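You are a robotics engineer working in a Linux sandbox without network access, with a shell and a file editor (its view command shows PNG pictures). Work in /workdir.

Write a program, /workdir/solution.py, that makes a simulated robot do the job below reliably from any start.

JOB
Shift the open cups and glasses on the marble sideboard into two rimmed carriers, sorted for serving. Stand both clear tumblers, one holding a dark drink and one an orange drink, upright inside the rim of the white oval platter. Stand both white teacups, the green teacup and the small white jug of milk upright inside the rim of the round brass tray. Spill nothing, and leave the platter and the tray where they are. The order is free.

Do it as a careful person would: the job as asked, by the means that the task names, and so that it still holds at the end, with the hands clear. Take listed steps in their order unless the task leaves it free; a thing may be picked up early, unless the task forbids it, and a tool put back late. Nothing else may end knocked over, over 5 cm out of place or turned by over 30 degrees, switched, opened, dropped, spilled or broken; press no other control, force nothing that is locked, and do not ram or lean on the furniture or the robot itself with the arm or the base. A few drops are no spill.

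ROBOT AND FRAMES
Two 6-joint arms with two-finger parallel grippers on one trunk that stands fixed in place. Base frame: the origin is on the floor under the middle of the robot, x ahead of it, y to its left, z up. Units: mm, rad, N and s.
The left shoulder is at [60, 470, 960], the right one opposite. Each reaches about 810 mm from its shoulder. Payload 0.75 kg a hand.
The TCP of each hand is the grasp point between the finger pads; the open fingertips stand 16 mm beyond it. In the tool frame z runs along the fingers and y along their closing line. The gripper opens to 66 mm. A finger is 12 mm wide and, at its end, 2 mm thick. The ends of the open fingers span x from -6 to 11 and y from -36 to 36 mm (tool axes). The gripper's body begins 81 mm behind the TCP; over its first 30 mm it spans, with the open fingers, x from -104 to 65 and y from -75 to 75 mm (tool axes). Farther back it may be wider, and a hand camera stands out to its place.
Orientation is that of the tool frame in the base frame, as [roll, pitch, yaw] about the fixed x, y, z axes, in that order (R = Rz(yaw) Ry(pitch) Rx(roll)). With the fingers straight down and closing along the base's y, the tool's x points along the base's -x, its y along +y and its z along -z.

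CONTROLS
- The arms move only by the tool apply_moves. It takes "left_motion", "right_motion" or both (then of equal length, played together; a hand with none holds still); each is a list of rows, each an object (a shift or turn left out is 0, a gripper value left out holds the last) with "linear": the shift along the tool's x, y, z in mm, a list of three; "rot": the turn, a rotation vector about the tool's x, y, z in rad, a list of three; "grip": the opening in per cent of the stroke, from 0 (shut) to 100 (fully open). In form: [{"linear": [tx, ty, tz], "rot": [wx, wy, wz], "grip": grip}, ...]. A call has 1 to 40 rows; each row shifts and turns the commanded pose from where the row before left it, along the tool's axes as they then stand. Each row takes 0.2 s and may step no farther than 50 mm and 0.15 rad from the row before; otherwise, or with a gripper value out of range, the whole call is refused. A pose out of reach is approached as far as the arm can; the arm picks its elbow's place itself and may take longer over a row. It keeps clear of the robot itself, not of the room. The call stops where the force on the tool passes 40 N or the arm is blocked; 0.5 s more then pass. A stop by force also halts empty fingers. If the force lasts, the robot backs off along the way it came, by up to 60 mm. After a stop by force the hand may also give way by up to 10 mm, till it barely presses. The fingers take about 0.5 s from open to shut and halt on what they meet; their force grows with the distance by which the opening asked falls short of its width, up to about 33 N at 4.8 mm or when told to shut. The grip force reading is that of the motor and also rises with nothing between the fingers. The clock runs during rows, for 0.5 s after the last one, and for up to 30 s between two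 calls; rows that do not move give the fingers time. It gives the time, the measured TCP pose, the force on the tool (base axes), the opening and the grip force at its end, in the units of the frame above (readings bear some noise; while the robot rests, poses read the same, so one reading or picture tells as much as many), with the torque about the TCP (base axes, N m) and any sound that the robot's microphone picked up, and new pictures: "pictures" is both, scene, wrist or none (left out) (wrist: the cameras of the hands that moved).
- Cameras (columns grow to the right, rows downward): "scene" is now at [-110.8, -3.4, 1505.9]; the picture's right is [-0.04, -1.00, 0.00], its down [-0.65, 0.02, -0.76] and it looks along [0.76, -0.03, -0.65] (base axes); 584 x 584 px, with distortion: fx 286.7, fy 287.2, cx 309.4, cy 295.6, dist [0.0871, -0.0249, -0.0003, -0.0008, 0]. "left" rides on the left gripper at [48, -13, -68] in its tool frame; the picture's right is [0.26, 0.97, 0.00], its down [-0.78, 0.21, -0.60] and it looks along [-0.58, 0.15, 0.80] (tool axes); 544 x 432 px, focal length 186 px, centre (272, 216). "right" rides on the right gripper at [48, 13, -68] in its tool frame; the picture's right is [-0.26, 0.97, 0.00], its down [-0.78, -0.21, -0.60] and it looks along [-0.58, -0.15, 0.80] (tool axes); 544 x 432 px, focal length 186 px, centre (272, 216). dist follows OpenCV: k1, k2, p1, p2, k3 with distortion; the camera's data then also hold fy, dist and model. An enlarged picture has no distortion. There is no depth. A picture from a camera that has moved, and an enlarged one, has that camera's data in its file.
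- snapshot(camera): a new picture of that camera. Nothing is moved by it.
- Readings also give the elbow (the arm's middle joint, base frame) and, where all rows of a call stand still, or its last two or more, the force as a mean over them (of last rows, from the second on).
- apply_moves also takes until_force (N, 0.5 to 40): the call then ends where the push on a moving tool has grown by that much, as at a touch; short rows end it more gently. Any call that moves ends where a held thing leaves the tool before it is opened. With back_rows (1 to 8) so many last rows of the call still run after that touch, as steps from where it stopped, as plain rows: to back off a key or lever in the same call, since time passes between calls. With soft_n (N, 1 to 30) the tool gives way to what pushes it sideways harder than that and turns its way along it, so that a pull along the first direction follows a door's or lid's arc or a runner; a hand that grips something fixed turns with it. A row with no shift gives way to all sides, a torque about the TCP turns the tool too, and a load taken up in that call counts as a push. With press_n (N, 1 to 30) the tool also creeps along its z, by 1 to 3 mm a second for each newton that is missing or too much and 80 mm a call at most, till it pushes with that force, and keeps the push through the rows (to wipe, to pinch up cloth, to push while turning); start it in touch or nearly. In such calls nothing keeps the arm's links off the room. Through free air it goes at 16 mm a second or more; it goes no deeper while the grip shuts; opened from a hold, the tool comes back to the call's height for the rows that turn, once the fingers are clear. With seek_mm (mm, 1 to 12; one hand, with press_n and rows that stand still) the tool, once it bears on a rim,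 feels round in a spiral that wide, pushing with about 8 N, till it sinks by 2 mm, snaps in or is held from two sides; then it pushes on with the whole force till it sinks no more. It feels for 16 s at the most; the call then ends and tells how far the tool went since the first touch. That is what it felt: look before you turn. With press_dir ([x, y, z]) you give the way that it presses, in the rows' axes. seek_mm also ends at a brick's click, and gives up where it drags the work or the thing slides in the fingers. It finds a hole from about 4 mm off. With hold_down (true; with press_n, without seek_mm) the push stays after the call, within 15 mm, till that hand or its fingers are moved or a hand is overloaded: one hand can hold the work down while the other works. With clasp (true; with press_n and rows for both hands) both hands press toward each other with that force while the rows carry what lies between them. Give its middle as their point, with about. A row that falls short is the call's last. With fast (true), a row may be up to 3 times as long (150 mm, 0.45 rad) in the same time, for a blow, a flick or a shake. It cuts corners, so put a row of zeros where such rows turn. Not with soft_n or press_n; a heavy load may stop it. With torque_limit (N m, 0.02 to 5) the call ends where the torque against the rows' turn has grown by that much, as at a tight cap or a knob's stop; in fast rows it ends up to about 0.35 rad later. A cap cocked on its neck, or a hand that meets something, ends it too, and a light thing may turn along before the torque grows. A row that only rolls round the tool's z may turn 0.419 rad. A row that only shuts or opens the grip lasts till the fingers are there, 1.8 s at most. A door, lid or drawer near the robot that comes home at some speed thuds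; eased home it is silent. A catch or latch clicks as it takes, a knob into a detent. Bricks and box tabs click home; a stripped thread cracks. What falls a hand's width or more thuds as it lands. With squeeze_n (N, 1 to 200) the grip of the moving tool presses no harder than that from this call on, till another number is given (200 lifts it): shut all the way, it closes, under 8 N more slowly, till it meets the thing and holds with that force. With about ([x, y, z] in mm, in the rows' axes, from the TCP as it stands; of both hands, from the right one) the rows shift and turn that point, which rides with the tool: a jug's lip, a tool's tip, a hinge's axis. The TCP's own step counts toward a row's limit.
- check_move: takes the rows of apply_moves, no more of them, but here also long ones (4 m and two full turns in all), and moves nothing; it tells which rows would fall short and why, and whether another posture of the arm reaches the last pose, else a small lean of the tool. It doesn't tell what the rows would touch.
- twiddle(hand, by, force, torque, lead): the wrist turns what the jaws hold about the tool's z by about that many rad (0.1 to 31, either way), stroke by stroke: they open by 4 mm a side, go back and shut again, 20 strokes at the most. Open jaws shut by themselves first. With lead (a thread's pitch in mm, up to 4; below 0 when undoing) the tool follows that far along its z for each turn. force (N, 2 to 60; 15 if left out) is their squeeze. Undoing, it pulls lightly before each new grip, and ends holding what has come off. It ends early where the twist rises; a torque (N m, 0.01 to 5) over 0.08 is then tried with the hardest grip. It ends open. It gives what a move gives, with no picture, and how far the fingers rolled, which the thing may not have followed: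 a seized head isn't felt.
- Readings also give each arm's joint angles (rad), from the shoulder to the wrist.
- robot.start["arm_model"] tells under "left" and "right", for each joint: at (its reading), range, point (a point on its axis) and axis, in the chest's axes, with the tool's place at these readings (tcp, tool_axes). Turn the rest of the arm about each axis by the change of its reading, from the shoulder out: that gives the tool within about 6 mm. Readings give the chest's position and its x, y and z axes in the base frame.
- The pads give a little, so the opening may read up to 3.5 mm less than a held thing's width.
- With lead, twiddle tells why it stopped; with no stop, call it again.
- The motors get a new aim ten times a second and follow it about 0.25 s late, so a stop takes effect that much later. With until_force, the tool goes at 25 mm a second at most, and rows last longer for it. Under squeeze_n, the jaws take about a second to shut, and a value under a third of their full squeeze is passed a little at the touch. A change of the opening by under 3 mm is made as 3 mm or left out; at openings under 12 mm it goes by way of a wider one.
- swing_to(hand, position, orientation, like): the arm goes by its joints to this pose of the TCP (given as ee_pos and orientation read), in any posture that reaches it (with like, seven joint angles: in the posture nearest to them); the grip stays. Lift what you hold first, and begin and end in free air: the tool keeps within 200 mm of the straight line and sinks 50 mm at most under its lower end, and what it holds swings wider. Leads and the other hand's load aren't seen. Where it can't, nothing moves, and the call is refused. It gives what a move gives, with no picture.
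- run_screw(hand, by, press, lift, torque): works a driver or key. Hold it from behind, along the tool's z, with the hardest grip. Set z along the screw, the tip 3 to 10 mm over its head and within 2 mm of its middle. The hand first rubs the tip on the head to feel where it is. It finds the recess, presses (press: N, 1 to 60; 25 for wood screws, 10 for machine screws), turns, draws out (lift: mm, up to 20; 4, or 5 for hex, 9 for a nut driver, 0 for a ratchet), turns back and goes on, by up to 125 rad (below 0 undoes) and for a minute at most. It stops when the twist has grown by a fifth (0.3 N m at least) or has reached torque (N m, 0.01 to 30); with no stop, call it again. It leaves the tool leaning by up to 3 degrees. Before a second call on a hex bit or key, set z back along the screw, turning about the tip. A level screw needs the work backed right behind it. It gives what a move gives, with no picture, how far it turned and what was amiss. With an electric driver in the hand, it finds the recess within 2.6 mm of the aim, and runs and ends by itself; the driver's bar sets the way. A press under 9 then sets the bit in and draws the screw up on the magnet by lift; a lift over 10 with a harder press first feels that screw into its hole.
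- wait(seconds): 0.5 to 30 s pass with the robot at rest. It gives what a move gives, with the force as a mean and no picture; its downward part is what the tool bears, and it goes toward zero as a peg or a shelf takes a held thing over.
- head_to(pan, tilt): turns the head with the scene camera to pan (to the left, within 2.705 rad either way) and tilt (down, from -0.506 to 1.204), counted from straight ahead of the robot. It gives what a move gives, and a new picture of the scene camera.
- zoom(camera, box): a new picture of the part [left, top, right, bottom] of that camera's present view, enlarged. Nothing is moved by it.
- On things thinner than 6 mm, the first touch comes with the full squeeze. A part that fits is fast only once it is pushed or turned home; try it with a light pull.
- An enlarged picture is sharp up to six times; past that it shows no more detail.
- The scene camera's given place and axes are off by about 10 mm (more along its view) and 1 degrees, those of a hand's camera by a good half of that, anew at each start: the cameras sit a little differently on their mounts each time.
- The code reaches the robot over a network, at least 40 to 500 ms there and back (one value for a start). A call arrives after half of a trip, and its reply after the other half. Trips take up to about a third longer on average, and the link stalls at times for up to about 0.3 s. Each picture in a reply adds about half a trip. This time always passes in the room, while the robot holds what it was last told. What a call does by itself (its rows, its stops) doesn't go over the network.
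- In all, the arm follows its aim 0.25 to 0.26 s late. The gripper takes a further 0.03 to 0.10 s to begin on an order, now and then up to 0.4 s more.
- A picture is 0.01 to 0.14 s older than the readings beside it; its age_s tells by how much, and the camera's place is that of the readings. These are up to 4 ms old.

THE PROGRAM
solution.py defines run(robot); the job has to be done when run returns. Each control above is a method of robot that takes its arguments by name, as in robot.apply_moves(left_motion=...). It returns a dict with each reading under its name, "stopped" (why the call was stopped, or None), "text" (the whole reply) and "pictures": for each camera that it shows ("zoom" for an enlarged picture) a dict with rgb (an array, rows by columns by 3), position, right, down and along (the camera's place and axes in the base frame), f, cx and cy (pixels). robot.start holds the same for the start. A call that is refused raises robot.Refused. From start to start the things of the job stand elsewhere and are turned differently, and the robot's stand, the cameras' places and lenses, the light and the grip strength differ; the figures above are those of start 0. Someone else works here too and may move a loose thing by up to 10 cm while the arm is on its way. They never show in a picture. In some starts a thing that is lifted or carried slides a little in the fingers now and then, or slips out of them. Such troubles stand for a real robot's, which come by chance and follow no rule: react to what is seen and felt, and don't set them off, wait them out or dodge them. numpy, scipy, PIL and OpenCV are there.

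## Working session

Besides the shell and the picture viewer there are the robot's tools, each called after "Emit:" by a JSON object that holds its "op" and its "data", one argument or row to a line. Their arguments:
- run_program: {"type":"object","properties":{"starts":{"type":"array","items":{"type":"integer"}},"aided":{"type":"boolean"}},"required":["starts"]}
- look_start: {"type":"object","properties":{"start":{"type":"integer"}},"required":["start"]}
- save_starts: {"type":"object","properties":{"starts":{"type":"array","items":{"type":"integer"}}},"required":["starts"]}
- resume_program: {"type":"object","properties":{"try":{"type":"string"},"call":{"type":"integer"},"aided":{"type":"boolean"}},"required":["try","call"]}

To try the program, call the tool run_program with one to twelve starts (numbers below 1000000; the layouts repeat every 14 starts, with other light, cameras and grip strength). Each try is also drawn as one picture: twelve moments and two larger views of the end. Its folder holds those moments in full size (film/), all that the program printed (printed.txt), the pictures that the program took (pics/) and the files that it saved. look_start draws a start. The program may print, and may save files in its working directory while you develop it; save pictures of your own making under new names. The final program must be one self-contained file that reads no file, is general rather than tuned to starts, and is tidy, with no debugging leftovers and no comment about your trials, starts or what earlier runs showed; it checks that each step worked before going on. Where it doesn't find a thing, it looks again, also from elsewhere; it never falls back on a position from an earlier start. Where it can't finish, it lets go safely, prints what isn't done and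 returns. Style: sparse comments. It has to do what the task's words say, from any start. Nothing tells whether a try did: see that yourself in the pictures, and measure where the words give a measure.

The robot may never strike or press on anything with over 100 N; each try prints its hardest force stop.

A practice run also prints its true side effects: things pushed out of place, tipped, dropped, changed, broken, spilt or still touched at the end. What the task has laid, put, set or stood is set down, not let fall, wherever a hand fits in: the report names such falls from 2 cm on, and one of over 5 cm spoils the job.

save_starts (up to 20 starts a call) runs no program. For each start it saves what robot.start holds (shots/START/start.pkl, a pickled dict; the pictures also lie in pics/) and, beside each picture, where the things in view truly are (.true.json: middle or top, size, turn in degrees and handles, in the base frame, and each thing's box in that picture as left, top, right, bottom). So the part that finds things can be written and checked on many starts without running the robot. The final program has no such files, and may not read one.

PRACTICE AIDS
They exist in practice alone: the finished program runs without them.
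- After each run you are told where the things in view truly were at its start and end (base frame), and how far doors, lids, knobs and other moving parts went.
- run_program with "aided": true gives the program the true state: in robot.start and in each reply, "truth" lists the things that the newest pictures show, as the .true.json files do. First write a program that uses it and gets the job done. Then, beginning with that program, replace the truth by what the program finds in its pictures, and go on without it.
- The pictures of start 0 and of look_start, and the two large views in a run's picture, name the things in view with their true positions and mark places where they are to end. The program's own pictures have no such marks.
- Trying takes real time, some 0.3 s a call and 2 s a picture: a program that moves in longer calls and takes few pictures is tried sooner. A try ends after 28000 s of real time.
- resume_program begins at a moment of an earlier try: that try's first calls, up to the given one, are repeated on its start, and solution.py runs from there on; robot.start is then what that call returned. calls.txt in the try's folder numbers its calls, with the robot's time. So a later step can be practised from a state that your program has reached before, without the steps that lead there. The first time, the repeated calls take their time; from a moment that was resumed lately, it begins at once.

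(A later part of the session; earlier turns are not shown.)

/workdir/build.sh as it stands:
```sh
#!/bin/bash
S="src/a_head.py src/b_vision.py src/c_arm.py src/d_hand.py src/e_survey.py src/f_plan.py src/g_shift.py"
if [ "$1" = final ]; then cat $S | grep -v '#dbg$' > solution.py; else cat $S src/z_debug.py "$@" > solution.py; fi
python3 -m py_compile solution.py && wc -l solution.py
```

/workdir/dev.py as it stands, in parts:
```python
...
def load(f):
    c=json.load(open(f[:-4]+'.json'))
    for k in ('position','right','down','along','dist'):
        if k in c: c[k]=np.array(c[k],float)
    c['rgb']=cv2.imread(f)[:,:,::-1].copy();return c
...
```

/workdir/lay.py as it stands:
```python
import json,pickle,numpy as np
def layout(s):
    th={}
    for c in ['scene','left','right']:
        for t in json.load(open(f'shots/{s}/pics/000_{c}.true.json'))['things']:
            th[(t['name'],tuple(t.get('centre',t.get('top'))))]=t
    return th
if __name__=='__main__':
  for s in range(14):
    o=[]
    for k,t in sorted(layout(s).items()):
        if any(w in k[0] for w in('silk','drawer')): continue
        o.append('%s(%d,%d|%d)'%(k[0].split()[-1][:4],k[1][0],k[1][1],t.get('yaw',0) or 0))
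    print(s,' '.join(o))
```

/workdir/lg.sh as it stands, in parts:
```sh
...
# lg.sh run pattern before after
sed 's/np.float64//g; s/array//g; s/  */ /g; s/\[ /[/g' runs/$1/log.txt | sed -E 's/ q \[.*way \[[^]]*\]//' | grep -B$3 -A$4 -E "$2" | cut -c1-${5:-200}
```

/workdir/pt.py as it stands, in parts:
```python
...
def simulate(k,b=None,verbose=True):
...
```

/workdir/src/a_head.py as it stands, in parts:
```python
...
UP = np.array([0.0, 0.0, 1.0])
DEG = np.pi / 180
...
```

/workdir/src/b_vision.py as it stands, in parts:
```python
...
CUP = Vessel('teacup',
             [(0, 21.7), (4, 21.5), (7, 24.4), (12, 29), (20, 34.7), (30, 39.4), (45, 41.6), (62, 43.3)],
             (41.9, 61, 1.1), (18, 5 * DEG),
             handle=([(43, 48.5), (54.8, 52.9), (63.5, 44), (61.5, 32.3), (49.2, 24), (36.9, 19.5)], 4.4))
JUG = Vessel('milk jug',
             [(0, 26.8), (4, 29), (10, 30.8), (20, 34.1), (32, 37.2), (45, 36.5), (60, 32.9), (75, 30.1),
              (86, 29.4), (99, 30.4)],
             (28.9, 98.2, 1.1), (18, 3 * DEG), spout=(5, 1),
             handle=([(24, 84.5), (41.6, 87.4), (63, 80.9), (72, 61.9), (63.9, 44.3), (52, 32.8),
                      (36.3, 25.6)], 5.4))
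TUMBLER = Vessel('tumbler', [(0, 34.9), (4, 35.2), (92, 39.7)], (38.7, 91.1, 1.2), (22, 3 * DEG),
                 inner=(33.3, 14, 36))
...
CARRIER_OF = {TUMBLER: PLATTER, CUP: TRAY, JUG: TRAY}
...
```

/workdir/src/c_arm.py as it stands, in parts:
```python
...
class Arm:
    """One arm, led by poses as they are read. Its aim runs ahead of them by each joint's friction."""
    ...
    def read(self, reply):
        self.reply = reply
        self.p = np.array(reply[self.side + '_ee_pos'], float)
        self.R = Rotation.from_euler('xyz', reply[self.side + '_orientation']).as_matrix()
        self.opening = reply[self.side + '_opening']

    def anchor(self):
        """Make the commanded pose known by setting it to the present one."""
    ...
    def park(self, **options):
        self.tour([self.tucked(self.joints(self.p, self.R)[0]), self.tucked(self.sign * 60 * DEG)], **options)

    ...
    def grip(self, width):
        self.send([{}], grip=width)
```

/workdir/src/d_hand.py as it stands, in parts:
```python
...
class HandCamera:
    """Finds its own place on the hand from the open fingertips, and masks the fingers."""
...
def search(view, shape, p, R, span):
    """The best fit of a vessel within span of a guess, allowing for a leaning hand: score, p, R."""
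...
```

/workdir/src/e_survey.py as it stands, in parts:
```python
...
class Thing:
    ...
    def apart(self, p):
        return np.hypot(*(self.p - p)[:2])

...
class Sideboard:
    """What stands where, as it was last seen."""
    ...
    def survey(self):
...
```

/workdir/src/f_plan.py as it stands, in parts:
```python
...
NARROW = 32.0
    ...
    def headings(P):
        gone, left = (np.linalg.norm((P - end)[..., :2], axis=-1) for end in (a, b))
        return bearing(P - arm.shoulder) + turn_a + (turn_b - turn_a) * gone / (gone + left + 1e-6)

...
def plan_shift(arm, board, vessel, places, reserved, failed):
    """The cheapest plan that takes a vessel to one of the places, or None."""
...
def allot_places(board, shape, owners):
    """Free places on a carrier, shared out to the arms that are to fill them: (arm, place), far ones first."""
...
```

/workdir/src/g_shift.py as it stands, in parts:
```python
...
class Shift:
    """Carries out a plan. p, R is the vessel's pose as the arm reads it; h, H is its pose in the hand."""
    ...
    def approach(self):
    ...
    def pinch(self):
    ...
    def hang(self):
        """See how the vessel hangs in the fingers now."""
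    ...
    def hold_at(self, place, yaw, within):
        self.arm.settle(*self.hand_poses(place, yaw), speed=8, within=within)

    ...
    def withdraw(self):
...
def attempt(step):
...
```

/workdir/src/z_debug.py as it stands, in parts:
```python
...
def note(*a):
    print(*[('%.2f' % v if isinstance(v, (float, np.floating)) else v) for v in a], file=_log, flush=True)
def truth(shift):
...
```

View /tmp/m.png

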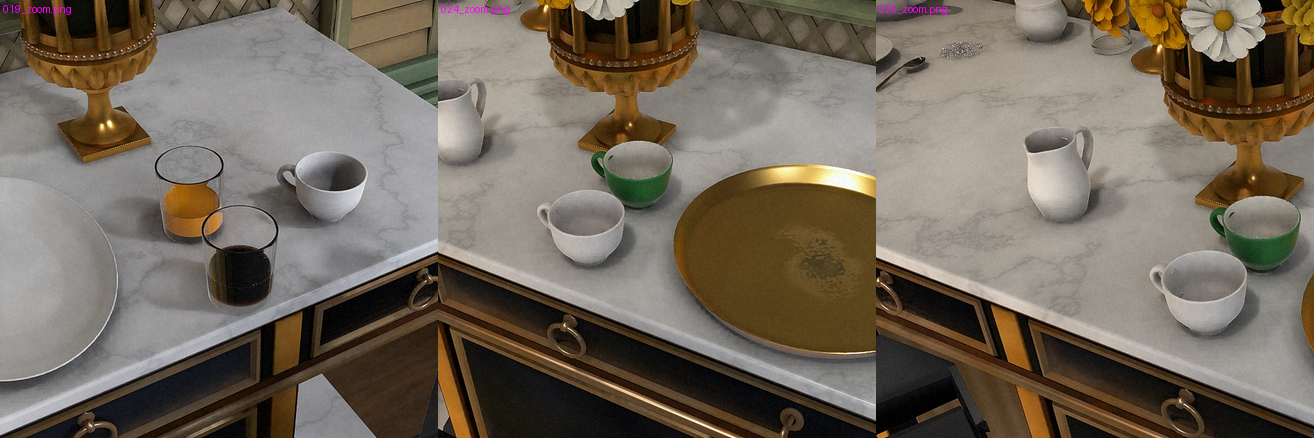

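```bash
cd /workdir && cat pt.py
```

```text
exec(''.join(open('src/%s.py'%n).read() for n in('a_head','b_vision','c_arm','d_hand','e_survey','f_plan')))
note=lambda *a:None
from lay import layout
from dev import save
import pickle,time,sys
np.set_printoptions(precision=1,suppress=True,linewidth=200)
class FakeRobot:
    Refused=KeyError
    def __init__(s,k): s.start=pickle.load(open(f'shots/{k}/start.pkl','rb'))
    def swing_to(s,**k): return s.start
def board_of(k):
    b=Sideboard(FakeRobot(k))
    for (n,c),t in layout(k).items():
        y=(t.get('yaw') or 0)*DEG;c=np.r_[c[:2],TOP]
        if n=='teacup': b.vessels.append(Thing(CUP,c-polar(13,y),about(2,y)))
        elif n=='milk jug': b.vessels.append(Thing(JUG,c-polar(20,y),about(2,y)))
        elif n=='tumbler': b.vessels.append(Thing(TUMBLER,c))
        elif n=='brass tray': b.carriers[TRAY]=Thing(TRAY,c)
        elif n=='platter': b.carriers[PLATTER]=Thing(PLATTER,c,about(2,y));b.urns=[Thing(WIDE_URN,c+[115,625,0]),Thing(TALL_URN,c+[230,-220,0])]
    return b
EYE=np.array([-120,0,1505.])
def px(P): return np.stack([780-P[...,1],760-P[...,0]],-1)*.5
def drawb(im,b,col):
    for t in b.things:
        if t.shape in(TRAY,PLATTER): P=t.p+t.shape.edges(None)[0]@t.R.T
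        else: P=t.p+polar(t.shape.radius,HEADINGS)
        cv2.polylines(im,[px(P).astype(np.int32)],True,col)
        if getattr(t.shape,'handle',None) is not None: cv2.polylines(im,[px(t.p+polar(np.array([42,72]),heading(t.R))).astype(np.int32)],False,col,2)
def simulate(k,b=None,verbose=True):
    r=FakeRobot(k%14);arms=[Arm(r,s) for s in('left','right')];b=b or board_of(k)
    im=np.full((300,780,3),255,np.uint8);drawb(im,b,(150,150,150));out=[]
    for n in range(8):
        t0=time.time();pl=next_plan(arms,b,[])
        if pl is None: break
        v,arm=pl.vessel,pl.arm;others=[t for t in b.things if t is not v]
        p,R=v.p+v.R@pl.g,v.R@pl.G;Q=about(2,pl.headings);P=pl.places
        sp,sR=P[-1]-LIFTS[0]*UP+Q[-1]@pl.g,Q[-1]@pl.G
        c1=[clearance(others,*arm.balls(s,R,o)) for s,o in zip(stations(v.shape,p,R),(32,32,66))]
        c2=[clearance(others,*arm.balls(s,sR,32)) for s in stations(v.shape,sp,sR)]
        c3=clearance(others,*arm.balls(P+Q@pl.g,Q@pl.G,4)).min();c4=clearance(others,P[:,None]+v.shape.skin@np.swapaxes(Q,1,2)).min()
        out.append('%s%s c%.1f t%.0f ph%.0f pk%.0f st%.0f hd%.0f sk%.0f z%.0f lw%.2f r%.0f hid%.1f %.0fs'%(arm.side[0],v.shape.name[:3],pl.cost,np.degrees(np.arccos(-pl.G[2,2])),np.degrees(bearing(pl.g)),min(c1),min(c2),c3,c4,P[:,2].max()-TOP,arm.leeway(arm.joints(P+Q@pl.g,Q@pl.G)).min(),np.hypot(*(sp-arm.shoulder)[:2]),covered(arm,EYE,P[-1]+v.shape.skin[12:60:3]@Q[-1].T,sp+16*UP,sR),time.time()-t0))
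        for a,c in zip(P[:-1],P[1:]): cv2.line(im,tuple(px(a).astype(int)),tuple(px(c).astype(int)),(int(min(255,(a[2]-TOP-16)*8)),0,255*int(a[2]<TOP+60)),2)
        for a,A in((p,R),(sp,sR)): cv2.line(im,tuple(px(a).astype(int)),tuple(px(a-100*A[:,2]).astype(int)),(0,160,0),2)
        cv2.putText(im,str(n+1),tuple(px(v.p).astype(int)+[-12,-4]),0,.45,(0,0,0))
        v.p,v.R=P[-1]-LIFTS[0]*UP,Q[-1]
    drawb(im,b,(0,0,0));cv2.putText(im,'L%d'%k,(5,20),0,.6,(0,0,0))
    left=sum(not b.served(v) for v in b.vessels)
    if verbose or left: print('L',k,'LEFT' if left else '',left,'\n   '+'\n   '.join(out))
    return im
```

```bash
cd /workdir && cat > /tmp/t.py <<'E'
exec(open('pt.py').read())
import sys
CUP.pinch_depth,JUG.pinch_depth,TUMBLER.pinch_depth=26,26,38
for k in KS: simulate(k)
E
(echo "KS=range(0,7)"; cat /tmp/t.py) | python3 - > /tmp/o1.txt 2>&1 &
(echo "KS=range(7,14)"; cat /tmp/t.py) | python3 - > /tmp/o2.txt 2>&1; wait; cat /tmp/o1.txt /tmp/o2.txt | cut -c1-62 | paste - - - - - - - | sed 's/  */ /g; s/ lw[0-9.]*//g' | cut -c1-330
```

```text
L 0 0 	 rtum c10.5 t33 ph-92 pk33 st46 hd46 sk16 z46 r582 hi	 ltea c11.7 t33 ph142 pk78 st30 hd47 sk12 z46 r646 hi	 rtea c12.5 t33 ph132 pk78 st22 hd33 sk16 z46 r649 hi	 ltea c18.0 t47 ph85 pk8 st17 hd21 sk15 z46 r519 hid0	 rtum c37.5 t33 ph-112 pk35 st37 hd37 sk10 z46 r492 h	 lmil c71.7 t33 ph-67 pk67 st55 hd44 sk16 z46 r511 hi
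L 1 0 	 ltea c10.0 t33 ph-172 pk45 st33 hd28 sk16 z46 r602 h	 rtum c10.2 t33 ph-82 pk58 st46 hd35 sk16 z46 r563 hi	 rtea c12.9 t33 ph-138 pk78 st31 hd32 sk15 z46 r640 h	 ltea c17.2 t47 ph85 pk8 st19 hd21 sk13 z46 r476 hid0	 rtum c36.5 t33 ph-72 pk39 st34 hd32 sk15 z46 r481 hi	 lmil c70.8 t33 ph93 pk29 st48 hd34 sk13 z46 r420 hid
L 2 0 	 ltea c10.7 t33 ph-102 pk60 st33 hd36 sk13 z46 r626 h	 rtum c11.5 t33 ph-82 pk52 st46 hd35 sk16 z46 r632 hi	 ltea c17.7 t47 ph85 pk8 st20 hd21 sk13 z46 r520 hid0	 rtea c23.2 t54 ph129 pk58 st8 hd21 sk10 z46 r713 hid	 rtum c37.2 t33 ph-82 pk38 st38 hd37 sk15 z46 r544 hi	 lmil c70.6 t33 ph97 pk72 st42 hd26 sk14 z46 r447 hid
L 3 0 	 rtum c11.0 t33 ph-82 pk71 st46 hd63 sk16 z46 r605 hi	 ltea c11.0 t33 ph142 pk75 st33 hd45 sk14 z46 r630 hi	 rtea c13.4 t40 ph93 pk78 st27 hd32 sk15 z46 r672 hid	 ltea c17.8 t47 ph85 pk8 st19 hd21 sk13 z46 r520 hid0	 rtum c37.6 t33 ph-112 pk43 st36 hd34 sk16 z46 r520 h	 lmil c71.4 t33 ph77 pk31 st38 hd45 sk13 z46 r474 hid
L 4 0 	 ltea c10.2 t33 ph-172 pk78 st33 hd33 sk16 z46 r619 h	 rtum c11.9 t33 ph122 pk38 st51 hd54 sk15 z46 r619 hi	 rtea c16.2 t47 ph85 pk72 st21 hd26 sk15 z46 r703 hid	 ltea c17.7 t47 ph85 pk8 st20 hd21 sk13 z46 r520 hid0	 rtum c37.1 t33 ph-102 pk41 st34 hd31 sk16 z46 r551 h	 lmil c71.8 t33 ph-83 pk27 st26 hd32 sk13 z46 r466 hi
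L 5 0 	 rtum c10.8 t33 ph-82 pk47 st45 hd33 sk16 z46 r588 hi	 ltea c11.2 t33 ph112 pk78 st33 hd50 sk16 z46 r652 hi	 rtea c14.1 t33 ph-78 pk78 st20 hd34 sk11 z46 r641 hi	 ltea c18.1 t47 ph85 pk8 st17 hd21 sk15 z46 r519 hid0	 rtum c36.6 t33 ph-82 pk58 st37 hd37 sk15 z46 r492 hi	 lmil c70.6 t33 ph77 pk78 st35 hd51 sk13 z46 r515 hid
L 6 0 	 rtum c10.4 t33 ph-82 pk78 st45 hd62 sk15 z46 r588 hi	 ltea c11.3 t40 ph117 pk78 st32 hd40 sk16 z46 r654 hi	 rtea c12.3 t33 ph-158 pk78 st22 hd32 sk15 z46 r648 h	 ltea c18.0 t47 ph85 pk8 st17 hd21 sk15 z46 r519 hid0	 rtum c37.2 t33 ph-82 pk37 st37 hd37 sk16 z46 r492 hi	 lmil c71.7 t33 ph103 pk28 st55 hd33 sk16 z46 r511 hi
L 7 0 	 rtum c9.6 t33 ph-62 pk48 st43 hd56 sk15 z46 r559 hid	 ltea c9.6 t26 ph132 pk74 st33 hd50 sk13 z46 r532 hid	 rtea c12.7 t40 ph-123 pk78 st26 hd40 sk16 z46 r655 h	 ltea c16.8 t47 ph95 pk9 st23 hd22 sk16 z46 r427 hid0	 rtum c38.3 t33 ph142 pk15 st45 hd30 sk15 z46 r473 hi	 lmil c70.2 t33 ph-113 pk33 st64 hd39 sk14 z46 r360 h
L 8 0 	 ltea c10.7 t33 ph132 pk74 st33 hd50 sk14 z46 r600 hi	 rtum c10.9 t33 ph-82 pk69 st46 hd37 sk16 z46 r632 hi	 rtea c17.1 t47 ph85 pk78 st21 hd35 sk13 z46 r703 hid	 ltea c17.5 t47 ph85 pk8 st22 hd21 sk13 z46 r514 hid0	 rtum c36.8 t33 ph-72 pk59 st34 hd31 sk16 z46 r551 hi	 lmil c71.7 t33 ph87 pk48 st49 hd33 sk11 z46 r442 hid
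L 9 0 	 rtum c10.1 t33 ph-82 pk78 st37 hd43 sk16 z46 r563 hi	 ltea c10.9 t33 ph-112 pk42 st33 hd25 sk13 z46 r609 h	 rtea c13.6 t33 ph-122 pk78 st33 hd46 sk16 z46 r626 h	 ltea c17.2 t47 ph85 pk8 st19 hd21 sk13 z46 r476 hid0	 rtum c37.2 t33 ph142 pk36 st45 hd53 sk15 z46 r468 hi	 lmil c70.3 t33 ph77 pk36 st42 hd48 sk15 z46 r432 hid
L 10 0 	 rtum c10.5 t33 ph-82 pk78 st46 hd65 sk16 z46 r605 hi	 ltea c10.8 t33 ph142 pk69 st33 hd48 sk14 z46 r630 hi	 rtea c14.0 t40 ph-67 pk78 st26 hd42 sk15 z46 r665 hi	 ltea c17.8 t47 ph85 pk8 st19 hd21 sk13 z46 r521 hid0	 rtum c38.2 t33 ph-122 pk27 st39 hd40 sk14 z46 r514 h	 lmil c72.5 t33 ph113 pk19 st56 hd24 sk11 z46 r458 h
L 11 0 	 ltea c10.8 t33 ph-162 pk38 st33 hd26 sk16 z46 r636 h	 rtum c10.9 t33 ph-82 pk78 st46 hd39 sk16 z46 r605 hi	 rtea c14.3 t40 ph143 pk52 st27 hd35 sk15 z46 r672 hi	 ltea c17.8 t47 ph85 pk8 st19 hd21 sk13 z46 r521 hid0	 rtum c37.2 t33 ph-102 pk36 st39 hd40 sk14 z46 r514 h	 lmil c71.8 t33 ph-73 pk19 st26 hd19 sk16 z46 r494 h
L 12 0 	 rtum c9.9 t33 ph-82 pk51 st46 hd40 sk16 z46 r494 hid	 ltea c10.9 t26 ph122 pk42 st26 hd35 sk16 z46 r566 hi	 rtea c12.7 t33 ph102 pk78 st31 hd19 sk15 z46 r597 hi	 ltea c17.8 t47 ph85 pk8 st17 hd21 sk16 z46 r441 hid0	 rtum c36.1 t33 ph-112 pk63 st38 hd38 sk15 z46 r404 h	 lmil c70.4 t33 ph77 pk31 st20 hd24 sk13 z46 r443 hi
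L 13 0 	 rtum c9.8 t33 ph-72 pk62 st45 hd64 sk16 z46 r569 hid	 ltea c10.2 t26 ph132 pk32 st33 hd42 sk15 z46 r588 hi	 rtea c11.4 t33 ph-138 pk78 st31 hd32 sk16 z46 r640 h	 ltea c17.2 t47 ph85 pk8 st19 hd21 sk13 z46 r477 hid0	 rtum c37.0 t33 ph-112 pk70 st38 hd38 sk16 z46 r474 h	 lmil c70.2 t33 ph77 pk39 st42 hd54 sk16 z46 r432 hi
```

```bash
cd /workdir && sed -i 's/(41.9, 61, 1.1), (18, 5 \* DEG)/(41.9, 61, 1.1), (26, 6 * DEG)/; s/(28.9, 98.2, 1.1), (18, 3 \* DEG)/(28.9, 98.2, 1.1), (26, 0.0)/; s/(38.7, 91.1, 1.2), (22, 3 \* DEG)/(38.7, 91.1, 1.2), (38, 3 * DEG)/' src/b_vision.py && python3 - <<'E' > /tmp/keys.txt
import pickle
print({tuple(pickle.load(open(f'shots/{k}/start.pkl','rb'))['right_ee_pos']):h for k,h in ((0,14),(1,24),(3,34),(5,44))})
E
cat > /tmp/probe.py <<E


KEYS = $(cat /tmp/keys.txt)
E
cat >> /tmp/probe.py <<'E'
def run(robot):
    h = min(KEYS.items(), key=lambda kv: np.linalg.norm(np.array(kv[0]) - robot.start['right_ee_pos']))[1]
    print('height', h)
    arms = [Arm(robot, side) for side in ('left', 'right')]
    cameras = {arm: HandCamera(arm) for arm in arms}
    board = Sideboard(robot)
    for arm in arms:
        arm.anchor(); arm.park()
    board.survey()
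    todo = [v for v in board.vessels if v.shape is not CUP] + [min((v for v in board.vessels if v.shape is CUP), key=lambda v: v.p[1])]
    for v in todo:
        arm = min(arms, key=lambda arm: v.apart(arm.shoulder))
        shares = allot_places(board, CARRIER_OF[v.shape], [arm])
        plan = plan_shift(arm, board, v, [shares[0][1]], [], [])
        if plan is None: continue
        s = Shift(plan, cameras[arm], board)
        note('PLAN', v.shape.name, np.arccos(-plan.G[2, 2]) / DEG)
        def go():
            if not attempt(s.approach): s.withdraw(); s.approach()
            s.pinch()
            s.hold_at(plan.places[0], plan.headings[0], 3)
            s.hang()
            s.hold_at(v.p + h * UP, plan.headings[0], 2)
            s.hang()
            arm.grip(NARROW)
            note('dropped', truth(s), arm.reply['text'][-200:])
            print(v.shape.name, truth(s))
        attempt(go)
        attempt(s.withdraw)
E
./build.sh /tmp/probe.py
```

```text
1300 solution.py
```

Emit:
{"op": "run_program", "data": {
  "starts": [0,1,3,5],
  "aided": true
}}

```text
start 0: the program ran to its end; ended at 171 s after 115 calls; force stops 0; side effects: none; picture: runs/012_start0/film.png
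truly, at the start (base frame, mm): tumbler middle [588.0, -481.0, 976.0], turned 116.0 degrees; platter top [535.0, -210.0, 936.0], turned 0.0 degrees; tumbler middle [389.0, -412.0, 976.0], turned -61.0 degrees; teacup middle [423.0, -550.0, 961.0], turned 83.0 degrees; brass tray top [520.0, 90.0, 933.0], turned -90.0 degrees; teacup middle [389.0, 342.0, 961.0], turned 88.0 degrees; teacup middle [530.0, 342.0, 961.0], turned 90.0 degrees; milk jug middle [435.0, 552.0, 980.0], turned -101.0 degrees; drawer key middle [365.0, 40.0, 842.0], turned to -0.0 degrees (shut 0.0, open 90.0); brass tray middle [520.0, 90.0, 943.0], turned -90.0 degrees; candle drawer ring middle [352.0, -695.0, 832.0], turned to 0.0 degrees (shut 0.0, open 120.0); silk daisy middle [547.0, 357.0, 1181.0], turned -90.0 degrees; silk marigold middle [588.0, 319.0, 1181.0], turned -90.0 degrees; silk marigold middle [570.0, 344.0, 1212.0], turned -90.0 degrees; silk marigold middle [609.0, 308.0, 1205.0], turned -90.0 degrees; silk marigold middle [546.0, 409.0, 1181.0], turned -90.0 degrees
truly, at the end (base frame, mm): platter top [535.0, -210.0, 936.0], turned 0.0 degrees; teacup middle [424.0, -550.0, 961.0], turned 80.0 degrees; brass tray top [520.0, 90.0, 933.0], turned -90.0 degrees; teacup middle [389.0, 342.0, 961.0], turned 88.0 degrees; teacup middle [530.0, 342.0, 961.0], turned 90.0 degrees; milk jug middle [438.0, 550.0, 980.0], turned -94.0 degrees; candle drawer ring middle [352.0, -695.0, 832.0], turned to 0.0 degrees (shut 0.0, open 120.0); linen drawer ring middle [352.0, 795.0, 832.0], turned to 0.0 degrees (shut 0.0, open 120.0); silk marigold middle [551.0, 481.0, 1183.0], turned -90.0 degrees; silk marigold middle [546.0, 409.0, 1181.0], turned -90.0 degrees; silk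 marigold middle [583.0, 514.0, 1183.0], turned -90.0 degrees; silk marigold middle [545.0, 436.0, 1219.0], turned -90.0 degrees; silk marigold middle [572.0, 487.0, 1217.0], turned -90.0 degrees
truly, parts that move: drawer key turns from 0 (shut) to 90 (open) degrees: -0 at the start, -0 to -0 on the way, -0 at the end; candle drawer ring turns from 0 (shut) to 120 (open) degrees: 0 at the start, 0 to 0 on the way, 0 at the end; linen drawer ring turns from 0 (shut) to 120 (open) degrees: 0 at the start, 0 to 0 on the way, 0 at the end; candle drawer slides from 0 (shut) to 400 (open) mm: 0 at the start, 0 to 0 on the way, 0 at the end; silver drawer ring turns from 0 (shut) to 120 (open) degrees: 0 at the start, 0 to 0 on the way, 0 at the end
height 14
tumbler ('TRUE', array([ 601., -487.,  930.]), 0)
tumbler ('TRUE', array([ 390., -407.,  930.]), 0)
milk jug ('TRUE', array([439.4, 570. , 930.5]), 0)
teacup ('TRUE', array([ 422.7, -562.8,  930. ]), 2)

start 1: the program ran to its end; ended at 179 s after 106 calls; force stops 0; side effects: milk jug was let fall 2 cm into its place; picture: runs/012_start1/film.png
truly, at the start (base frame, mm): tumbler middle [482.0, -372.0, 976.0], turned 179.0 degrees; platter top [485.0, -160.0, 936.0], turned 0.0 degrees; tumbler middle [343.0, -428.0, 976.0], turned 170.0 degrees; teacup middle [469.0, -510.0, 961.0], turned 54.0 degrees; brass tray top [470.0, 140.0, 933.0], turned -90.0 degrees; teacup middle [336.0, 404.0, 961.0], turned -103.0 degrees; teacup middle [480.0, 392.0, 961.0], turned 90.0 degrees; milk jug middle [382.0, 603.0, 980.0], turned 131.0 degrees; brass tray middle [470.0, 140.0, 943.0], turned -90.0 degrees; serving platter middle [485.0, -160.0, 944.0], turned 0.0 degrees; drawer key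 middle [315.0, 90.0, 842.0], turned to -0.0 degrees (shut 0.0, open 90.0); silver drawer ring middle [302.0, -185.0, 832.0], turned to 0.0 degrees (shut 0.0, open 120.0); silk marigold middle [538.0, 369.0, 1181.0], turned -90.0 degrees; silk daisy middle [497.0, 407.0, 1181.0], turned -90.0 degrees; silk marigold middle [520.0, 394.0, 1212.0], turned -90.0 degrees; silk marigold middle [559.0, 358.0, 1205.0], turned -90.0 degrees
truly, at the end (base frame, mm): tumbler middle [498.0, -369.0, 976.0], turned 177.0 degrees; platter top [485.0, -160.0, 936.0], turned 0.0 degrees; tumbler middle [373.0, -429.0, 976.0], turned 145.0 degrees; teacup middle [472.0, -513.0, 961.0], turned 57.0 degrees; brass tray top [470.0, 140.0, 933.0], turned -90.0 degrees; teacup middle [336.0, 404.0, 961.0], turned -103.0 degrees; teacup middle [480.0, 392.0, 961.0], turned 90.0 degrees; milk jug middle [383.0, 603.0, 980.0], turned 130.0 degrees; silk marigold middle [501.0, 531.0, 1183.0], turned -90.0 degrees; candle drawer ring middle [302.0, -645.0, 832.0], turned to 0.0 degrees (shut 0.0, open 120.0); silk marigold middle [496.0, 459.0, 1181.0], turned -90.0 degrees; silk marigold middle [533.0, 564.0, 1183.0], turned -90.0 degrees; silk marigold middle [495.0, 486.0, 1219.0], turned -90.0 degrees; silk marigold middle [522.0, 537.0, 1217.0], turned -90.0 degrees; linen drawer ring middle [302.0, 845.0, 832.0], turned to 0.0 degrees (shut 0.0, open 120.0); silk daisy middle [497.0, 407.0, 1181.0], turned -90.0 degrees
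truly, parts that move: drawer key turns from 0 (shut) to 90 (open) degrees: -0 at the start, -0 to -0 on the way, -0 at the end; silver drawer ring turns from 0 (shut) to 120 (open) degrees: 0 at the start, 0 to 0 on the way, 0 at the end; candle drawer ring turns from 0 (shut) to 120 (open) degrees: 0 at the start, 0 to 0 on the way, 0 at the end; linen drawer ring turns from 0 (shut) to 120 (open) degrees: 0 at the start, 0 to 0 on the way, 0 at the end; candle drawer slides from 0 (shut) to 400 (open) mm: 0 at the start, 0 to 0 on the way, 0 at the end
height 24
tumbler ('TRUE', array([ 498., -369.,  930.]), 0)
tumbler ('TRUE', array([ 373., -429.,  931.]), 2)
milk jug ('TRUE', array([395.9, 587.7, 930.5]), 0)
teacup ('TRUE', array([ 464.9, -523.9,  930. ]), 0)

start 3: the program ran to its end; ended at 159 s after 106 calls; force stops 0; side effects: spilled 5 ml or g; something was spilt; teacup was let fall 3 cm into its place; milk jug was let fall 4 cm into its place; picture: runs/012_start3/film.png
truly, at the start (base frame, mm): tumbler middle [590.0, -451.0, 976.0], turned 153.0 degrees; platter top [535.0, -160.0, 936.0], turned 0.0 degrees; tumbler middle [447.0, -347.0, 976.0], turned -172.0 degrees; teacup middle [397.0, -566.0, 961.0], turned -143.0 degrees; brass tray top [520.0, 140.0, 933.0], turned -90.0 degrees; teacup middle [403.0, 421.0, 961.0], turned 55.0 degrees; teacup middle [530.0, 392.0, 961.0], turned 90.0 degrees; milk jug middle [501.0, 656.0, 980.0], turned 46.0 degrees; brass tray middle [520.0, 140.0, 943.0], turned -90.0 degrees; silk daisy middle [547.0, 407.0, 1181.0], turned -90.0 degrees; silk marigold middle [588.0, 369.0, 1181.0], turned -90.0 degrees; candle drawer ring middle [352.0, -645.0, 832.0], turned to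 0.0 degrees (shut 0.0, open 120.0); drawer key middle [365.0, 90.0, 842.0], turned to -0.0 degrees (shut 0.0, open 90.0); silk marigold middle [570.0, 394.0, 1212.0], turned -90.0 degrees; silk marigold middle [546.0, 459.0, 1181.0], turned -90.0 degrees; silk marigold middle [609.0, 358.0, 1205.0], turned -90.0 degrees
truly, at the end (base frame, mm): tumbler middle [590.0, -452.0, 976.0], turned 157.0 degrees; platter top [535.0, -160.0, 936.0], turned 0.0 degrees; tumbler middle [458.0, -329.0, 976.0], turned 180.0 degrees; teacup middle [396.0, -567.0, 961.0], turned -144.0 degrees; brass tray top [520.0, 140.0, 933.0], turned -90.0 degrees; teacup middle [403.0, 421.0, 961.0], turned 55.0 degrees; teacup middle [530.0, 392.0, 961.0], turned 90.0 degrees; milk jug middle [518.0, 660.0, 980.0], turned 51.0 degrees; candle drawer ring middle [352.0, -645.0, 832.0], turned to 0.0 degrees (shut 0.0, open 120.0); silk marigold middle [551.0, 531.0, 1183.0], turned -90.0 degrees; silk marigold middle [546.0, 459.0, 1181.0], turned -90.0 degrees; linen drawer ring middle [352.0, 845.0, 832.0], turned to 0.0 degrees (shut 0.0, open 120.0); silk marigold middle [545.0, 486.0, 1219.0], turned -90.0 degrees; silk marigold middle [583.0, 564.0, 1183.0], turned -90.0 degrees; silk marigold middle [572.0, 537.0, 1217.0], turned -90.0 degrees; silk daisy middle [547.0, 407.0, 1181.0], turned -90.0 degrees
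truly, parts that move: candle drawer ring turns from 0 (shut) to 120 (open) degrees: 0 at the start, 0 to 0 on the way, 0 at the end; drawer key turns from 0 (shut) to 90 (open) degrees: -0 at the start, -0 to -0 on the way, -0 at the end; linen drawer ring turns from 0 (shut) to 120 (open) degrees: 0 at the start, 0 to 0 on the way, 0 at the end; silver drawer ring turns from 0 (shut) to 120 (open) degrees: 0 at the start, 0 to 0 on the way, 0 at the end; candle drawer slides from 0 (shut) to 400 (open) mm: 0 at the start, 0 to 0 on the way, 0 at the end; linen drawer slides from 0 (shut) to 400 (open) mm: 0 at the start, 0 to 0 on the way, 0 at the end
height 34
tumbler ('TRUE', array([ 458., -329.,  930.]), 0)
tumbler ('TRUE', array([ 590., -452.,  930.]), 0)
milk jug ('TRUE', array([505.4, 644.5, 930.5]), 0)
teacup ('TRUE', array([ 406.5, -559.4,  930. ]), 0)

start 5: the program ran to its end; ended at 215 s after 112 calls; force stops 0; side effects: spilled 5 ml or g; something was spilt; teacup was let fall 4 cm into its place; milk jug was let fall 3 cm into its place; picture: runs/012_start5/film.png
truly, at the start (base frame, mm): tumbler middle [519.0, -414.0, 976.0], turned 161.0 degrees; platter top [535.0, -210.0, 936.0], turned 0.0 degrees; tumbler middle [410.0, -390.0, 976.0], turned -90.0 degrees; teacup middle [547.0, -619.0, 961.0], turned -51.0 degrees; brass tray top [520.0, 90.0, 933.0], turned -90.0 degrees; teacup middle [385.0, 357.0, 961.0], turned 104.0 degrees; teacup middle [530.0, 342.0, 961.0], turned 90.0 degrees; milk jug middle [389.0, 567.0, 980.0], turned 65.0 degrees; drawer key middle [365.0, 40.0, 842.0], turned to -0.0 degrees (shut 0.0, open 90.0); candle drawer ring middle [352.0, -695.0, 832.0], turned to 0.0 degrees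 (shut 0.0, open 120.0); brass tray middle [520.0, 90.0, 943.0], turned -90.0 degrees; silk daisy middle [547.0, 357.0, 1181.0], turned -90.0 degrees; silk marigold middle [588.0, 319.0, 1181.0], turned -90.0 degrees; silk marigold middle [570.0, 344.0, 1212.0], turned -90.0 degrees; silk marigold middle [609.0, 308.0, 1205.0], turned -90.0 degrees; silk marigold middle [546.0, 409.0, 1181.0], turned -90.0 degrees
truly, at the end (base frame, mm): tumbler middle [520.0, -392.0, 976.0], turned 141.0 degrees; platter top [535.0, -210.0, 936.0], turned 0.0 degrees; tumbler middle [431.0, -367.0, 976.0], turned -108.0 degrees; teacup middle [556.0, -610.0, 961.0], turned -32.0 degrees; brass tray top [520.0, 90.0, 933.0], turned -90.0 degrees; teacup middle [385.0, 357.0, 961.0], turned 104.0 degrees; teacup middle [530.0, 342.0, 961.0], turned 90.0 degrees; milk jug middle [390.0, 562.0, 980.0], turned 64.0 degrees; candle drawer ring middle [352.0, -695.0, 832.0], turned to 0.0 degrees (shut 0.0, open 120.0); linen drawer ring middle [352.0, 795.0, 832.0], turned to 0.0 degrees (shut 0.0, open 120.0); silk marigold middle [551.0, 481.0, 1183.0], turned -90.0 degrees; silk marigold middle [546.0, 409.0, 1181.0], turned -90.0 degrees; silk marigold middle [583.0, 514.0, 1183.0], turned -90.0 degrees; silk marigold middle [545.0, 436.0, 1219.0], turned -90.0 degrees; silk marigold middle [572.0, 487.0, 1217.0], turned -90.0 degrees
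truly, parts that move: drawer key turns from 0 (shut) to 90 (open) degrees: -0 at the start, -0 to -0 on the way, -0 at the end; candle drawer ring turns from 0 (shut) to 120 (open) degrees: 0 at the start, 0 to 0 on the way, 0 at the end; linen drawer ring turns from 0 (shut) to 120 (open) degrees: 0 at the start, 0 to 0 on the way, 0 at the end; silver drawer ring turns from 0 (shut) to 120 (open) degrees: 0 at the start, 0 to 0 on the way, 0 at the end
height 44
tumbler ('TRUE', array([ 431., -367.,  930.]), 0)
tumbler ('TRUE', array([ 520., -392.,  930.]), 0)
milk jug ('TRUE', array([381.2, 544. , 930.5]), 0)
teacup ('TRUE', array([ 545. , -603.1,  930. ]), 0)
```

```bash
cd /workdir && grep -h -E "^(PLAN|shut|hang|TROUBLE|sight)" runs/012_start*/log.txt | sed 's/np.float64//g; s/array//g; s/  */ /g; s/\[ /[/g; s/TRUE//' | sed -E 's/^(sight \[[^]]*\]).*/\1/' | tr '\n' '|' | sed 's/|PLAN/\nPLAN/g' | cut -c1-330
```

```text
PLAN tumbler 33.12|sight [5.7 9.5]|sight [5. 7.]|shut 7.80 32.80|hang 0.64 foot [3.7 -3.1 1.7] rot [-0.7 -3.5 -0. ] open 7.00 ('', ([588., -479., 946.]), 6)|hang 0.68 foot [0.3 -0.4 -0. ] rot [-0.5 -0.4 -0. ] open 7.00 ('', ([587., -477., 942.]), 2)
PLAN tumbler 33.12|sight [7.7 9.2]|sight [5.1 5.4]|shut 7.00 33.10|hang 0.59 foot [4.3 1.8 1. ] rot [2.7 -2.4 0. ] open 7.00 ('', ([387., -409., 947.]), 7)|hang 0.63 foot [-0.2 0.4 0.5] rot [1.6 -1.6 0. ] open 7.00 ('', ([385., -410., 947.]), 4)
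PLAN milk jug 26.00|sight [6.8 7.7]|sight [8.5 6.6]|shut 5.50 32.70|hang 0.79 foot [4.4 1.4 2.6] rot [-0.6 -3.2 -2.5] open 5.50 ('', ([441.1, 573.9, 949.5]), 4)|hang 0.82 foot [0.1 -0.1 0.1] rot [-0. -0.2 -0.3] open 5.50 ('', ([438.4, 571. , 944.5]), 1)
PLAN teacup 33.48|sight [7.4 9.9]|sight [9.1 9.7]|sight [9.3 9.6]|shut 5.00 33.10|hang 0.92 foot [0.5 0.5 2.2] rot [3.1 -0.9 -0. ] open 4.80 ('', ([422.2, -565.9, 947. ]), 3)|hang 0.85 foot [0.1 0.1 0.1] rot [0.2 -0.1 -0. ] open 4.80 ('', ([422.2, -563.9, 945. ]), 0)
PLAN tumbler 33.12|sight [6.2 9. ]|sight [7.4 7.9]|shut 8.50 30.80|hang 0.80 foot [1.1 1. 0.5] rot [1.4 -0.2 0. ] open 7.40 ('', ([483., -370., 946.]), 2)|hang 0.80 foot [0.2 0.1 -0.3] rot [-0.3 0. 0. ] open 7.40 ('', ([482., -370., 954.]), 1)
PLAN tumbler 33.12|sight [6.5 5.7]|sight [7.1 7.7]|sight [6.6 5.5]|shut 8.30 31.30|hang 0.56 foot [3.4 6.4 3. ] rot [3.1 -1.8 -0. ] open 3.10 ('', ([355., -424., 947.]), 17)|hang 0.64 foot [2.8 2.3 3.5] rot [2.8 -2.4 0. ] open 3.10 ('', ([353., -429., 956.]), 15)
PLAN milk jug 33.00|sight [7.8 5.7]|sight [8.5 6.7]|shut 7.70 30.80|hang 0.56 foot [6.7 -2.7 1.1] rot [-1.9 -5. -0.3] open 6.00 ('', ([396.9, 587.7, 944.5]), 6)|hang 0.67 foot [0.8 -1.4 -1.1] rot [-1.3 -0.8 -1.1] open 6.00 ('', ([393.9, 587.7, 954.5]), 1)
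PLAN teacup 33.48|sight [7.5 9.5]|sight [9.8 9.5]|shut 3.50 31.20|hang 0.96 foot [1.7 3.2 3. ] rot [3.9 -1.8 -0. ] open 3.40 ('', ([463.8, -521.1, 947. ]), 3)|hang 0.95 foot [0. 0. -0.1] rot [0. -0. -0.] open 3.40 ('', ([463.8, -522.1, 954. ]), 1)
PLAN tumbler 33.12|sight [7.4 6.4]|sight [5.2 7. ]|shut 10.40 21.40|hang 0.63 foot [3.8 0.6 0.7] rot [0.2 -1.7 -0. ] open 7.70 ('', ([451., -349., 948.]), 5)|hang 0.62 foot [-0.1 0. -0. ] rot [0.3 0. 0. ] open 7.70 ('', ([447., -349., 962.]), 4)
PLAN tumbler 33.12|sight [8.5 9.2]|sight [4.8 8.5]|shut 9.00 20.50|hang 0.66 foot [0.5 -2.5 -0.2] rot [-0.5 -1.1 -0. ] open 7.70 ('', ([590., -454., 945.]), 2)|hang 0.65 foot [-0.9 -0.8 -0.1] rot [-0.6 0.2 -0. ] open 7.70 ('', ([590., -452., 965.]), 2)
PLAN milk jug 33.00|sight [6.9 9.2]|sight [7.2 8.6]|sight [7.1 8.7]|shut 8.10 21.30|hang 0.53 foot [-4.6 -2.5 -5.9] rot [-0.3 1.5 -0.4] open 5.60 ('', ([491.7, 642.2, 949.5]), 9)|hang 0.45 foot [2. 2. -0.6] rot [1.2 0.7 0.1] open 5.50 ('', ([495. , 644. , 975.5]), 11)
PLAN teacup 33.48|sight [7.3 9.6]|sight [6.7 8.5]|shut 5.30 21.10|hang 0.84 foot [0.2 1.6 0.6] rot [-1.6 -0.3 1.1] open 5.30 ('', ([408.2, -557. , 947. ]), 1)|hang 0.80 foot [0.1 -0.2 0. ] rot [0. -0.1 -0.5] open 5.30 ('', ([407.5, -560.4, 963. ]), 0)
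PLAN tumbler 33.12|sight [6.2 8.5]|sight [5.9 6.4]|sight [5.1 6.9]|shut 10.40 32.80|hang 0.63 foot [12.2 -1.5 1.5] rot [0.3 -7.2 -0. ] open 5.90 ('', ([424., -397., 944.]), 9)|hang 0.62 foot [-0.3 -0.6 0.2] rot [-0.1 -0.2 0. ] open 5.90 ('', ([417., -392., 974.]), 2)
PLAN tumbler 33.12|sight [5.4 5.9]|sight [5.4 7.3]|sight [4.8 8.4]|sight [4.2 7.8]|shut 10.40 33.50|hang 0.62 foot [2.8 9.8 1.3] rot [4.7 0.7 -0. ] open 6.70 ('', ([524., -415., 949.]), 7)|hang 0.67 foot [0.1 -2.6 1.9] rot [0.5 -0.8 0. ] open 6.70 ('', ([519., -420., 974.]), 4)
PLAN milk jug 33.00|sight [7.2 8.1]|sight [7.5 8.8]|shut 7.80 32.60|hang 0.62 foot [1.4 0.9 2. ] rot [-0.1 -3.6 -0.2] open 7.80 ('', ([379.2, 549. , 946.5]), 4)|hang 0.66 foot [0.1 -0.2 -0. ] rot [-0.3 -0.1 -1.1] open 7.80 ('', ([381.5, 547.9, 973.5]), 2)
PLAN teacup 33.48|sight [7.5 9.7]|sight [7.7 8.6]|shut 4.40 32.70|hang 0.63 foot [-2.6 -4.5 4. ] rot [-1.5 -1.5 0.1] open 4.40 ('', ([537.5, -610.4, 948. ]), 4)|hang 0.68 foot [1.3 -0.8 -1. ] rot [1.8 -0.9 0.1] open 4.40 ('', ([540.4, -606.5, 974. ]), 4)|
```

```bash
cd /workdir && sed 's/np.float64//g; s/array//g; s/  */ /g; s/\[ /[/g' runs/011_start32/log.txt | grep -B6 -A5 "was stopped" | cut -c1-260; echo; grep -h "^follow" runs/011_*/log.txt | python3 -c "
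import sys,re,numpy as np
rows=[]
for l in sys.stdin:
    q=np.array(re.search(r' q \[(.*?)\]',l).group(1).split(),float);F=np.array(re.search(r' F \[(.*?)\]',l).group(1).split(','),float)
    rows.append((q[2],np.linalg.norm(F)))
r=np.array(rows)
for a in range(20,150,10):
    m=(r[:,0]>=a)&(r[:,0]<a+10)
    if m.any(): print(a,m.sum(),np.percentile(r[m,1],[50,90,100]).round())
"
```

```text
steer 0.88 seen 0.43 expected [455.9 -52.9 976. ] err [3.6 -2. 0. ] lean [0.5 -0.3 -0. ] ('TRUE', ([478.3, -48.9, 976. ]), 0)
follow right 0.21 miss [0.5 1. 0.7] q [44.5 30.4 68.6 21.3 42. -42.3] dq*10 [-0.3 2.8 -5.9 1. 4.8 -1.6] way [0.9 0.3 -0.7 -1. 0.6 1. ] F [-9.6, -11.4, -4.4] 254.40
follow right 0.21 miss [0. 0.9 -0.3] q [52.5 66.5 10.3 16.9 63.5 -35. ] dq*10 [1.5 12.8 -25.7 -6. 13.2 5.7] way [1. 1. -1. -1. 1. 1.] F [-14.0, -18.3, -4.4] 257.20
hang 0.70 foot [-0.1 0.2 -0.2] rot [0.1 0.4 0.5] open 4.60 ('TRUE', ([482.1, 106. , 950. ]), 0)
steer 0.91 seen 0.42 expected [464.7 100.5 948.7] err [2. -1. -0.] lean [-0.2 -0.3 0. ] ('TRUE', ([482.1, 106. , 950. ]), 1)
follow right 0.21 miss [1.5 0.8 -2.7] q [53. 63.9 17.7 16.7 58.5 -35.7] dq*10 [-0.4 10.3 -15.7 -1.9 6.9 6.1] way [0.7 -1. 1. 0.8 -1. -1. ] F [24.6, 30.5, 3.6] 259.30
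TROUBLE the right arm was stopped: stopped in row 1 (right hand): the force on the tool passed its limit at 40 N (the readings are from after the stop); the commanded pose is now the measured one
follow right 0.21 miss [-0.7 0.7 -0.7] q [53. 65.2 12.9 16.1 61.8 -34.6] dq*10 [0.2 -2.6 7.3 3.6 -5.6 -3.5] way [0.1 1. -1. -0.9 1. 1. ] F [-20.0, -24.2, -8.3] 262.70
follow right 0.21 miss [2.4 0.9 -2.4] q [44.2 28.7 74.1 21.5 37.8 -42.7] dq*10 [-1.3 4.7 -1.5 3.6 -4.5 -2.4] way [-1. -1. 1. 1. -1. -1.] F [15.7, 15.3, -0.5] 265.90
hang 0.78 foot [3.6 8.8 -1.2] rot [6.4 -2.3 5.3] open 3.40 ('TRUE', ([478.3, -54.3, 957. ]), 7)
steer 0.66 seen 0.43 expected [462.7 -56.9 957.3] err [-2.9 -8.5 -0. ] lean [-0.1 -0.2 0. ] ('TRUE', ([478.3, -54.3, 957. ]), 7)
follow right 0.21 miss [0.5 -2.4 -0.1] q [47.2 32.5 65.2 7.7 46.6 -25.9] dq*10 [-3. -4. 7.4 4.8 -5.1 -7.1] way [1. 1. -1. -1. 1. 1.] F [-12.7, -14.9, -7.7] 269.60

20 7 [35. 37. 38.]
30 22 [29. 34. 35.]
40 23 [24. 28. 34.]
50 27 [19. 25. 26.]
60 53 [17. 23. 26.]
70 74 [12. 19. 22.]
80 102 [13. 18. 20.]
90 86 [13. 17. 19.]
100 132 [ 9. 14. 17.]
110 82 [10. 14. 16.]
120 31 [ 8. 13. 14.]
130 1 [7. 7. 7.]
```

```bash
cd /workdir && for s in 34 42; do sed 's/np.float64//g; s/array//g; s/  */ /g; s/\[ /[/g; s/\.0//g' runs/011_start$s/log.txt | grep -E "^(SURVEY|TROUBLE|PLAN)" | sed -E "s/\('brass.*tall urn', [^)]*\), //" | cut -c1-260 | grep -B2 -A1 TROUBLE; echo; done; grep -h "^hover" runs/011_*/log.txt | sed 's/  */ /g; s/\[ /[/g' | python3 -c "
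import sys,re,numpy as np
print([int(np.linalg.norm(np.array(re.search(r'expected \[(.*?)\]',l).group(1).split(),float))) for l in sys.stdin])"
grep -h "^check" runs/011_*/log.txt | sed 's/  */ /g; s/\[ /[/g' | python3 -c "
import sys,re,numpy as np
E=[];D=[]
for l in sys.stdin:
    m=re.findall(r'\[(.*?)\]',l);d=np.array(m[0].split(),float)
    D.append(np.hypot(*d[:2]));E.append(np.array(m[1].split(),float).mean()/10 if len(m)>1 else float(l.split()[-1]))
print(len(E),np.sort(E)[:12].round(2),np.sort(D)[-12:].round(1))"
```

```text
SURVEY [('tumbler', [384, -392, 930], 0, 0.9), ('teacup', [373, 334, 930], -5, 0.9), ('teacup', [517, 340, 930], 90, 0.83), ('tumbler', [570, -474, 930], 0, 0.83), ('teacup', [388, -621, 930], 30, 0.75), ('milk jug', [442, 523, 930], 90, 0.67)]
PLAN right tumbler [384. -392.3 930. ] -> [582.1 -196. 952. ] cost 10.30 tilt 33.12 phi -79.84
TROUBLE the tumbler is 28 mm from where it was
SURVEY [('teacup', [373, 334, 930], 40, 0.89), ('tumbler', [384, -393, 930], 0, 0.86), ('tumbler', [570, -475, 930], 0, 0.83), ('teacup', [388, -621, 930], 30, 0.78), ('teacup', [517, 340, 930], 90, 0.78), ('milk jug', [442, 524, 930], 90, 0.64)]
--
SURVEY [('teacup', [372, 334, 930], 40, 0.9), ('tumbler', [569, -474, 930], 0, 0.86), ('tumbler', [588, -200, 936], 0, 0.81), ('teacup', [517, 340, 930], 90, 0.77), ('teacup', [387, -621, 930], 30, 0.75), ('milk jug', [443, 524, 930], 90, 0.65)]
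PLAN left teacup [371.9 333.5 930. ] -> [603.2 94.1 949. ] cost 10.77 tilt 33.33 phi 138.36
TROUBLE the teacup is no longer under the fingers
SURVEY [('teacup', [373, 334, 930], 25, 0.89), ('tumbler', [569, -474, 930], 0, 0.86), ('tumbler', [587, -199, 936], 0, 0.81), ('teacup', [518, 341, 930], 90, 0.77), ('teacup', [388, -621, 930], 30, 0.76), ('milk jug', [442, 524, 930], 90, 0.65)]
--
SURVEY [('tumbler', [569, -474, 930], 0, 0.87), ('teacup', [608, 98, 933], 30, 0.81), ('teacup', [510, 13, 933], 90, 0.8), ('tumbler', [588, -200, 936], 0, 0.8), ('teacup', [517, 340, 930], 90, 0.79), ('milk jug', [442, 523, 930], 90, 0.67)]
PLAN left teacup [516.8 339.7 930. ] -> [518.2 193.4 949. ] cost 15.60 tilt 47.20 phi 80.95
TROUBLE the milk jug has been moved
SURVEY [('tumbler', [569, -474, 930], 0, 0.87), ('teacup', [509, 14, 933], 90, 0.81), ('tumbler', [588, -199, 936], 0, 0.8), ('teacup', [608, 98, 933], 30, 0.8), ('teacup', [516, 340, 930], 90, 0.76), ('milk jug', [442, 524, 930], 90, 0.67)]

SURVEY [('teacup', [389, 317, 930], 85, 0.9), ('tumbler', [579, -494, 930], 0, 0.84), ('tumbler', [587, -220, 936], 0, 0.81), ('teacup', [532, 317, 930], 90, 0.79), ('teacup', [410, -571, 930], 80, 0.62), ('milk jug', [445, 557, 930], -105, 0.59)]
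PLAN left teacup [389.4 317.5 930. ] -> [609.3 82.2 949. ] cost 11.56 tilt 40.26 phi 98.35
TROUBLE the teacup is not where it was
SURVEY [('teacup', [435, 385, 930], 85, 0.84), ('tumbler', [588, -220, 936], 0, 0.8), ('tumbler', [579, -494, 930], 0, 0.8), ('teacup', [532, 316, 930], 90, 0.8), ('milk jug', [445, 557, 930], -100, 0.6), ('teacup', [410, -571, 930], 80, 0.6)]

[8, 17, 20, 3, 6, 16, 20, 18, 26, 14, 17, 8, 21, 12, 16, 20, 22, 10, 20, 27, 15, 9, 28, 19, 13, 12, 20, 14, 5, 16, 24, 16, 10, 5, 11, 7, 14, 14, 18, 10, 5, 16, 6, 12, 7, 20, 23, 7, 17, 9, 9, 22]
211 [0.12 0.55 0.58 0.6  0.6  0.68 0.7  0.7  0.7  0.7  0.71 0.71] [3.7 3.8 3.9 4.1 4.1 4.3 4.4 4.7 5.1 5.5 6.3 6.3]
```

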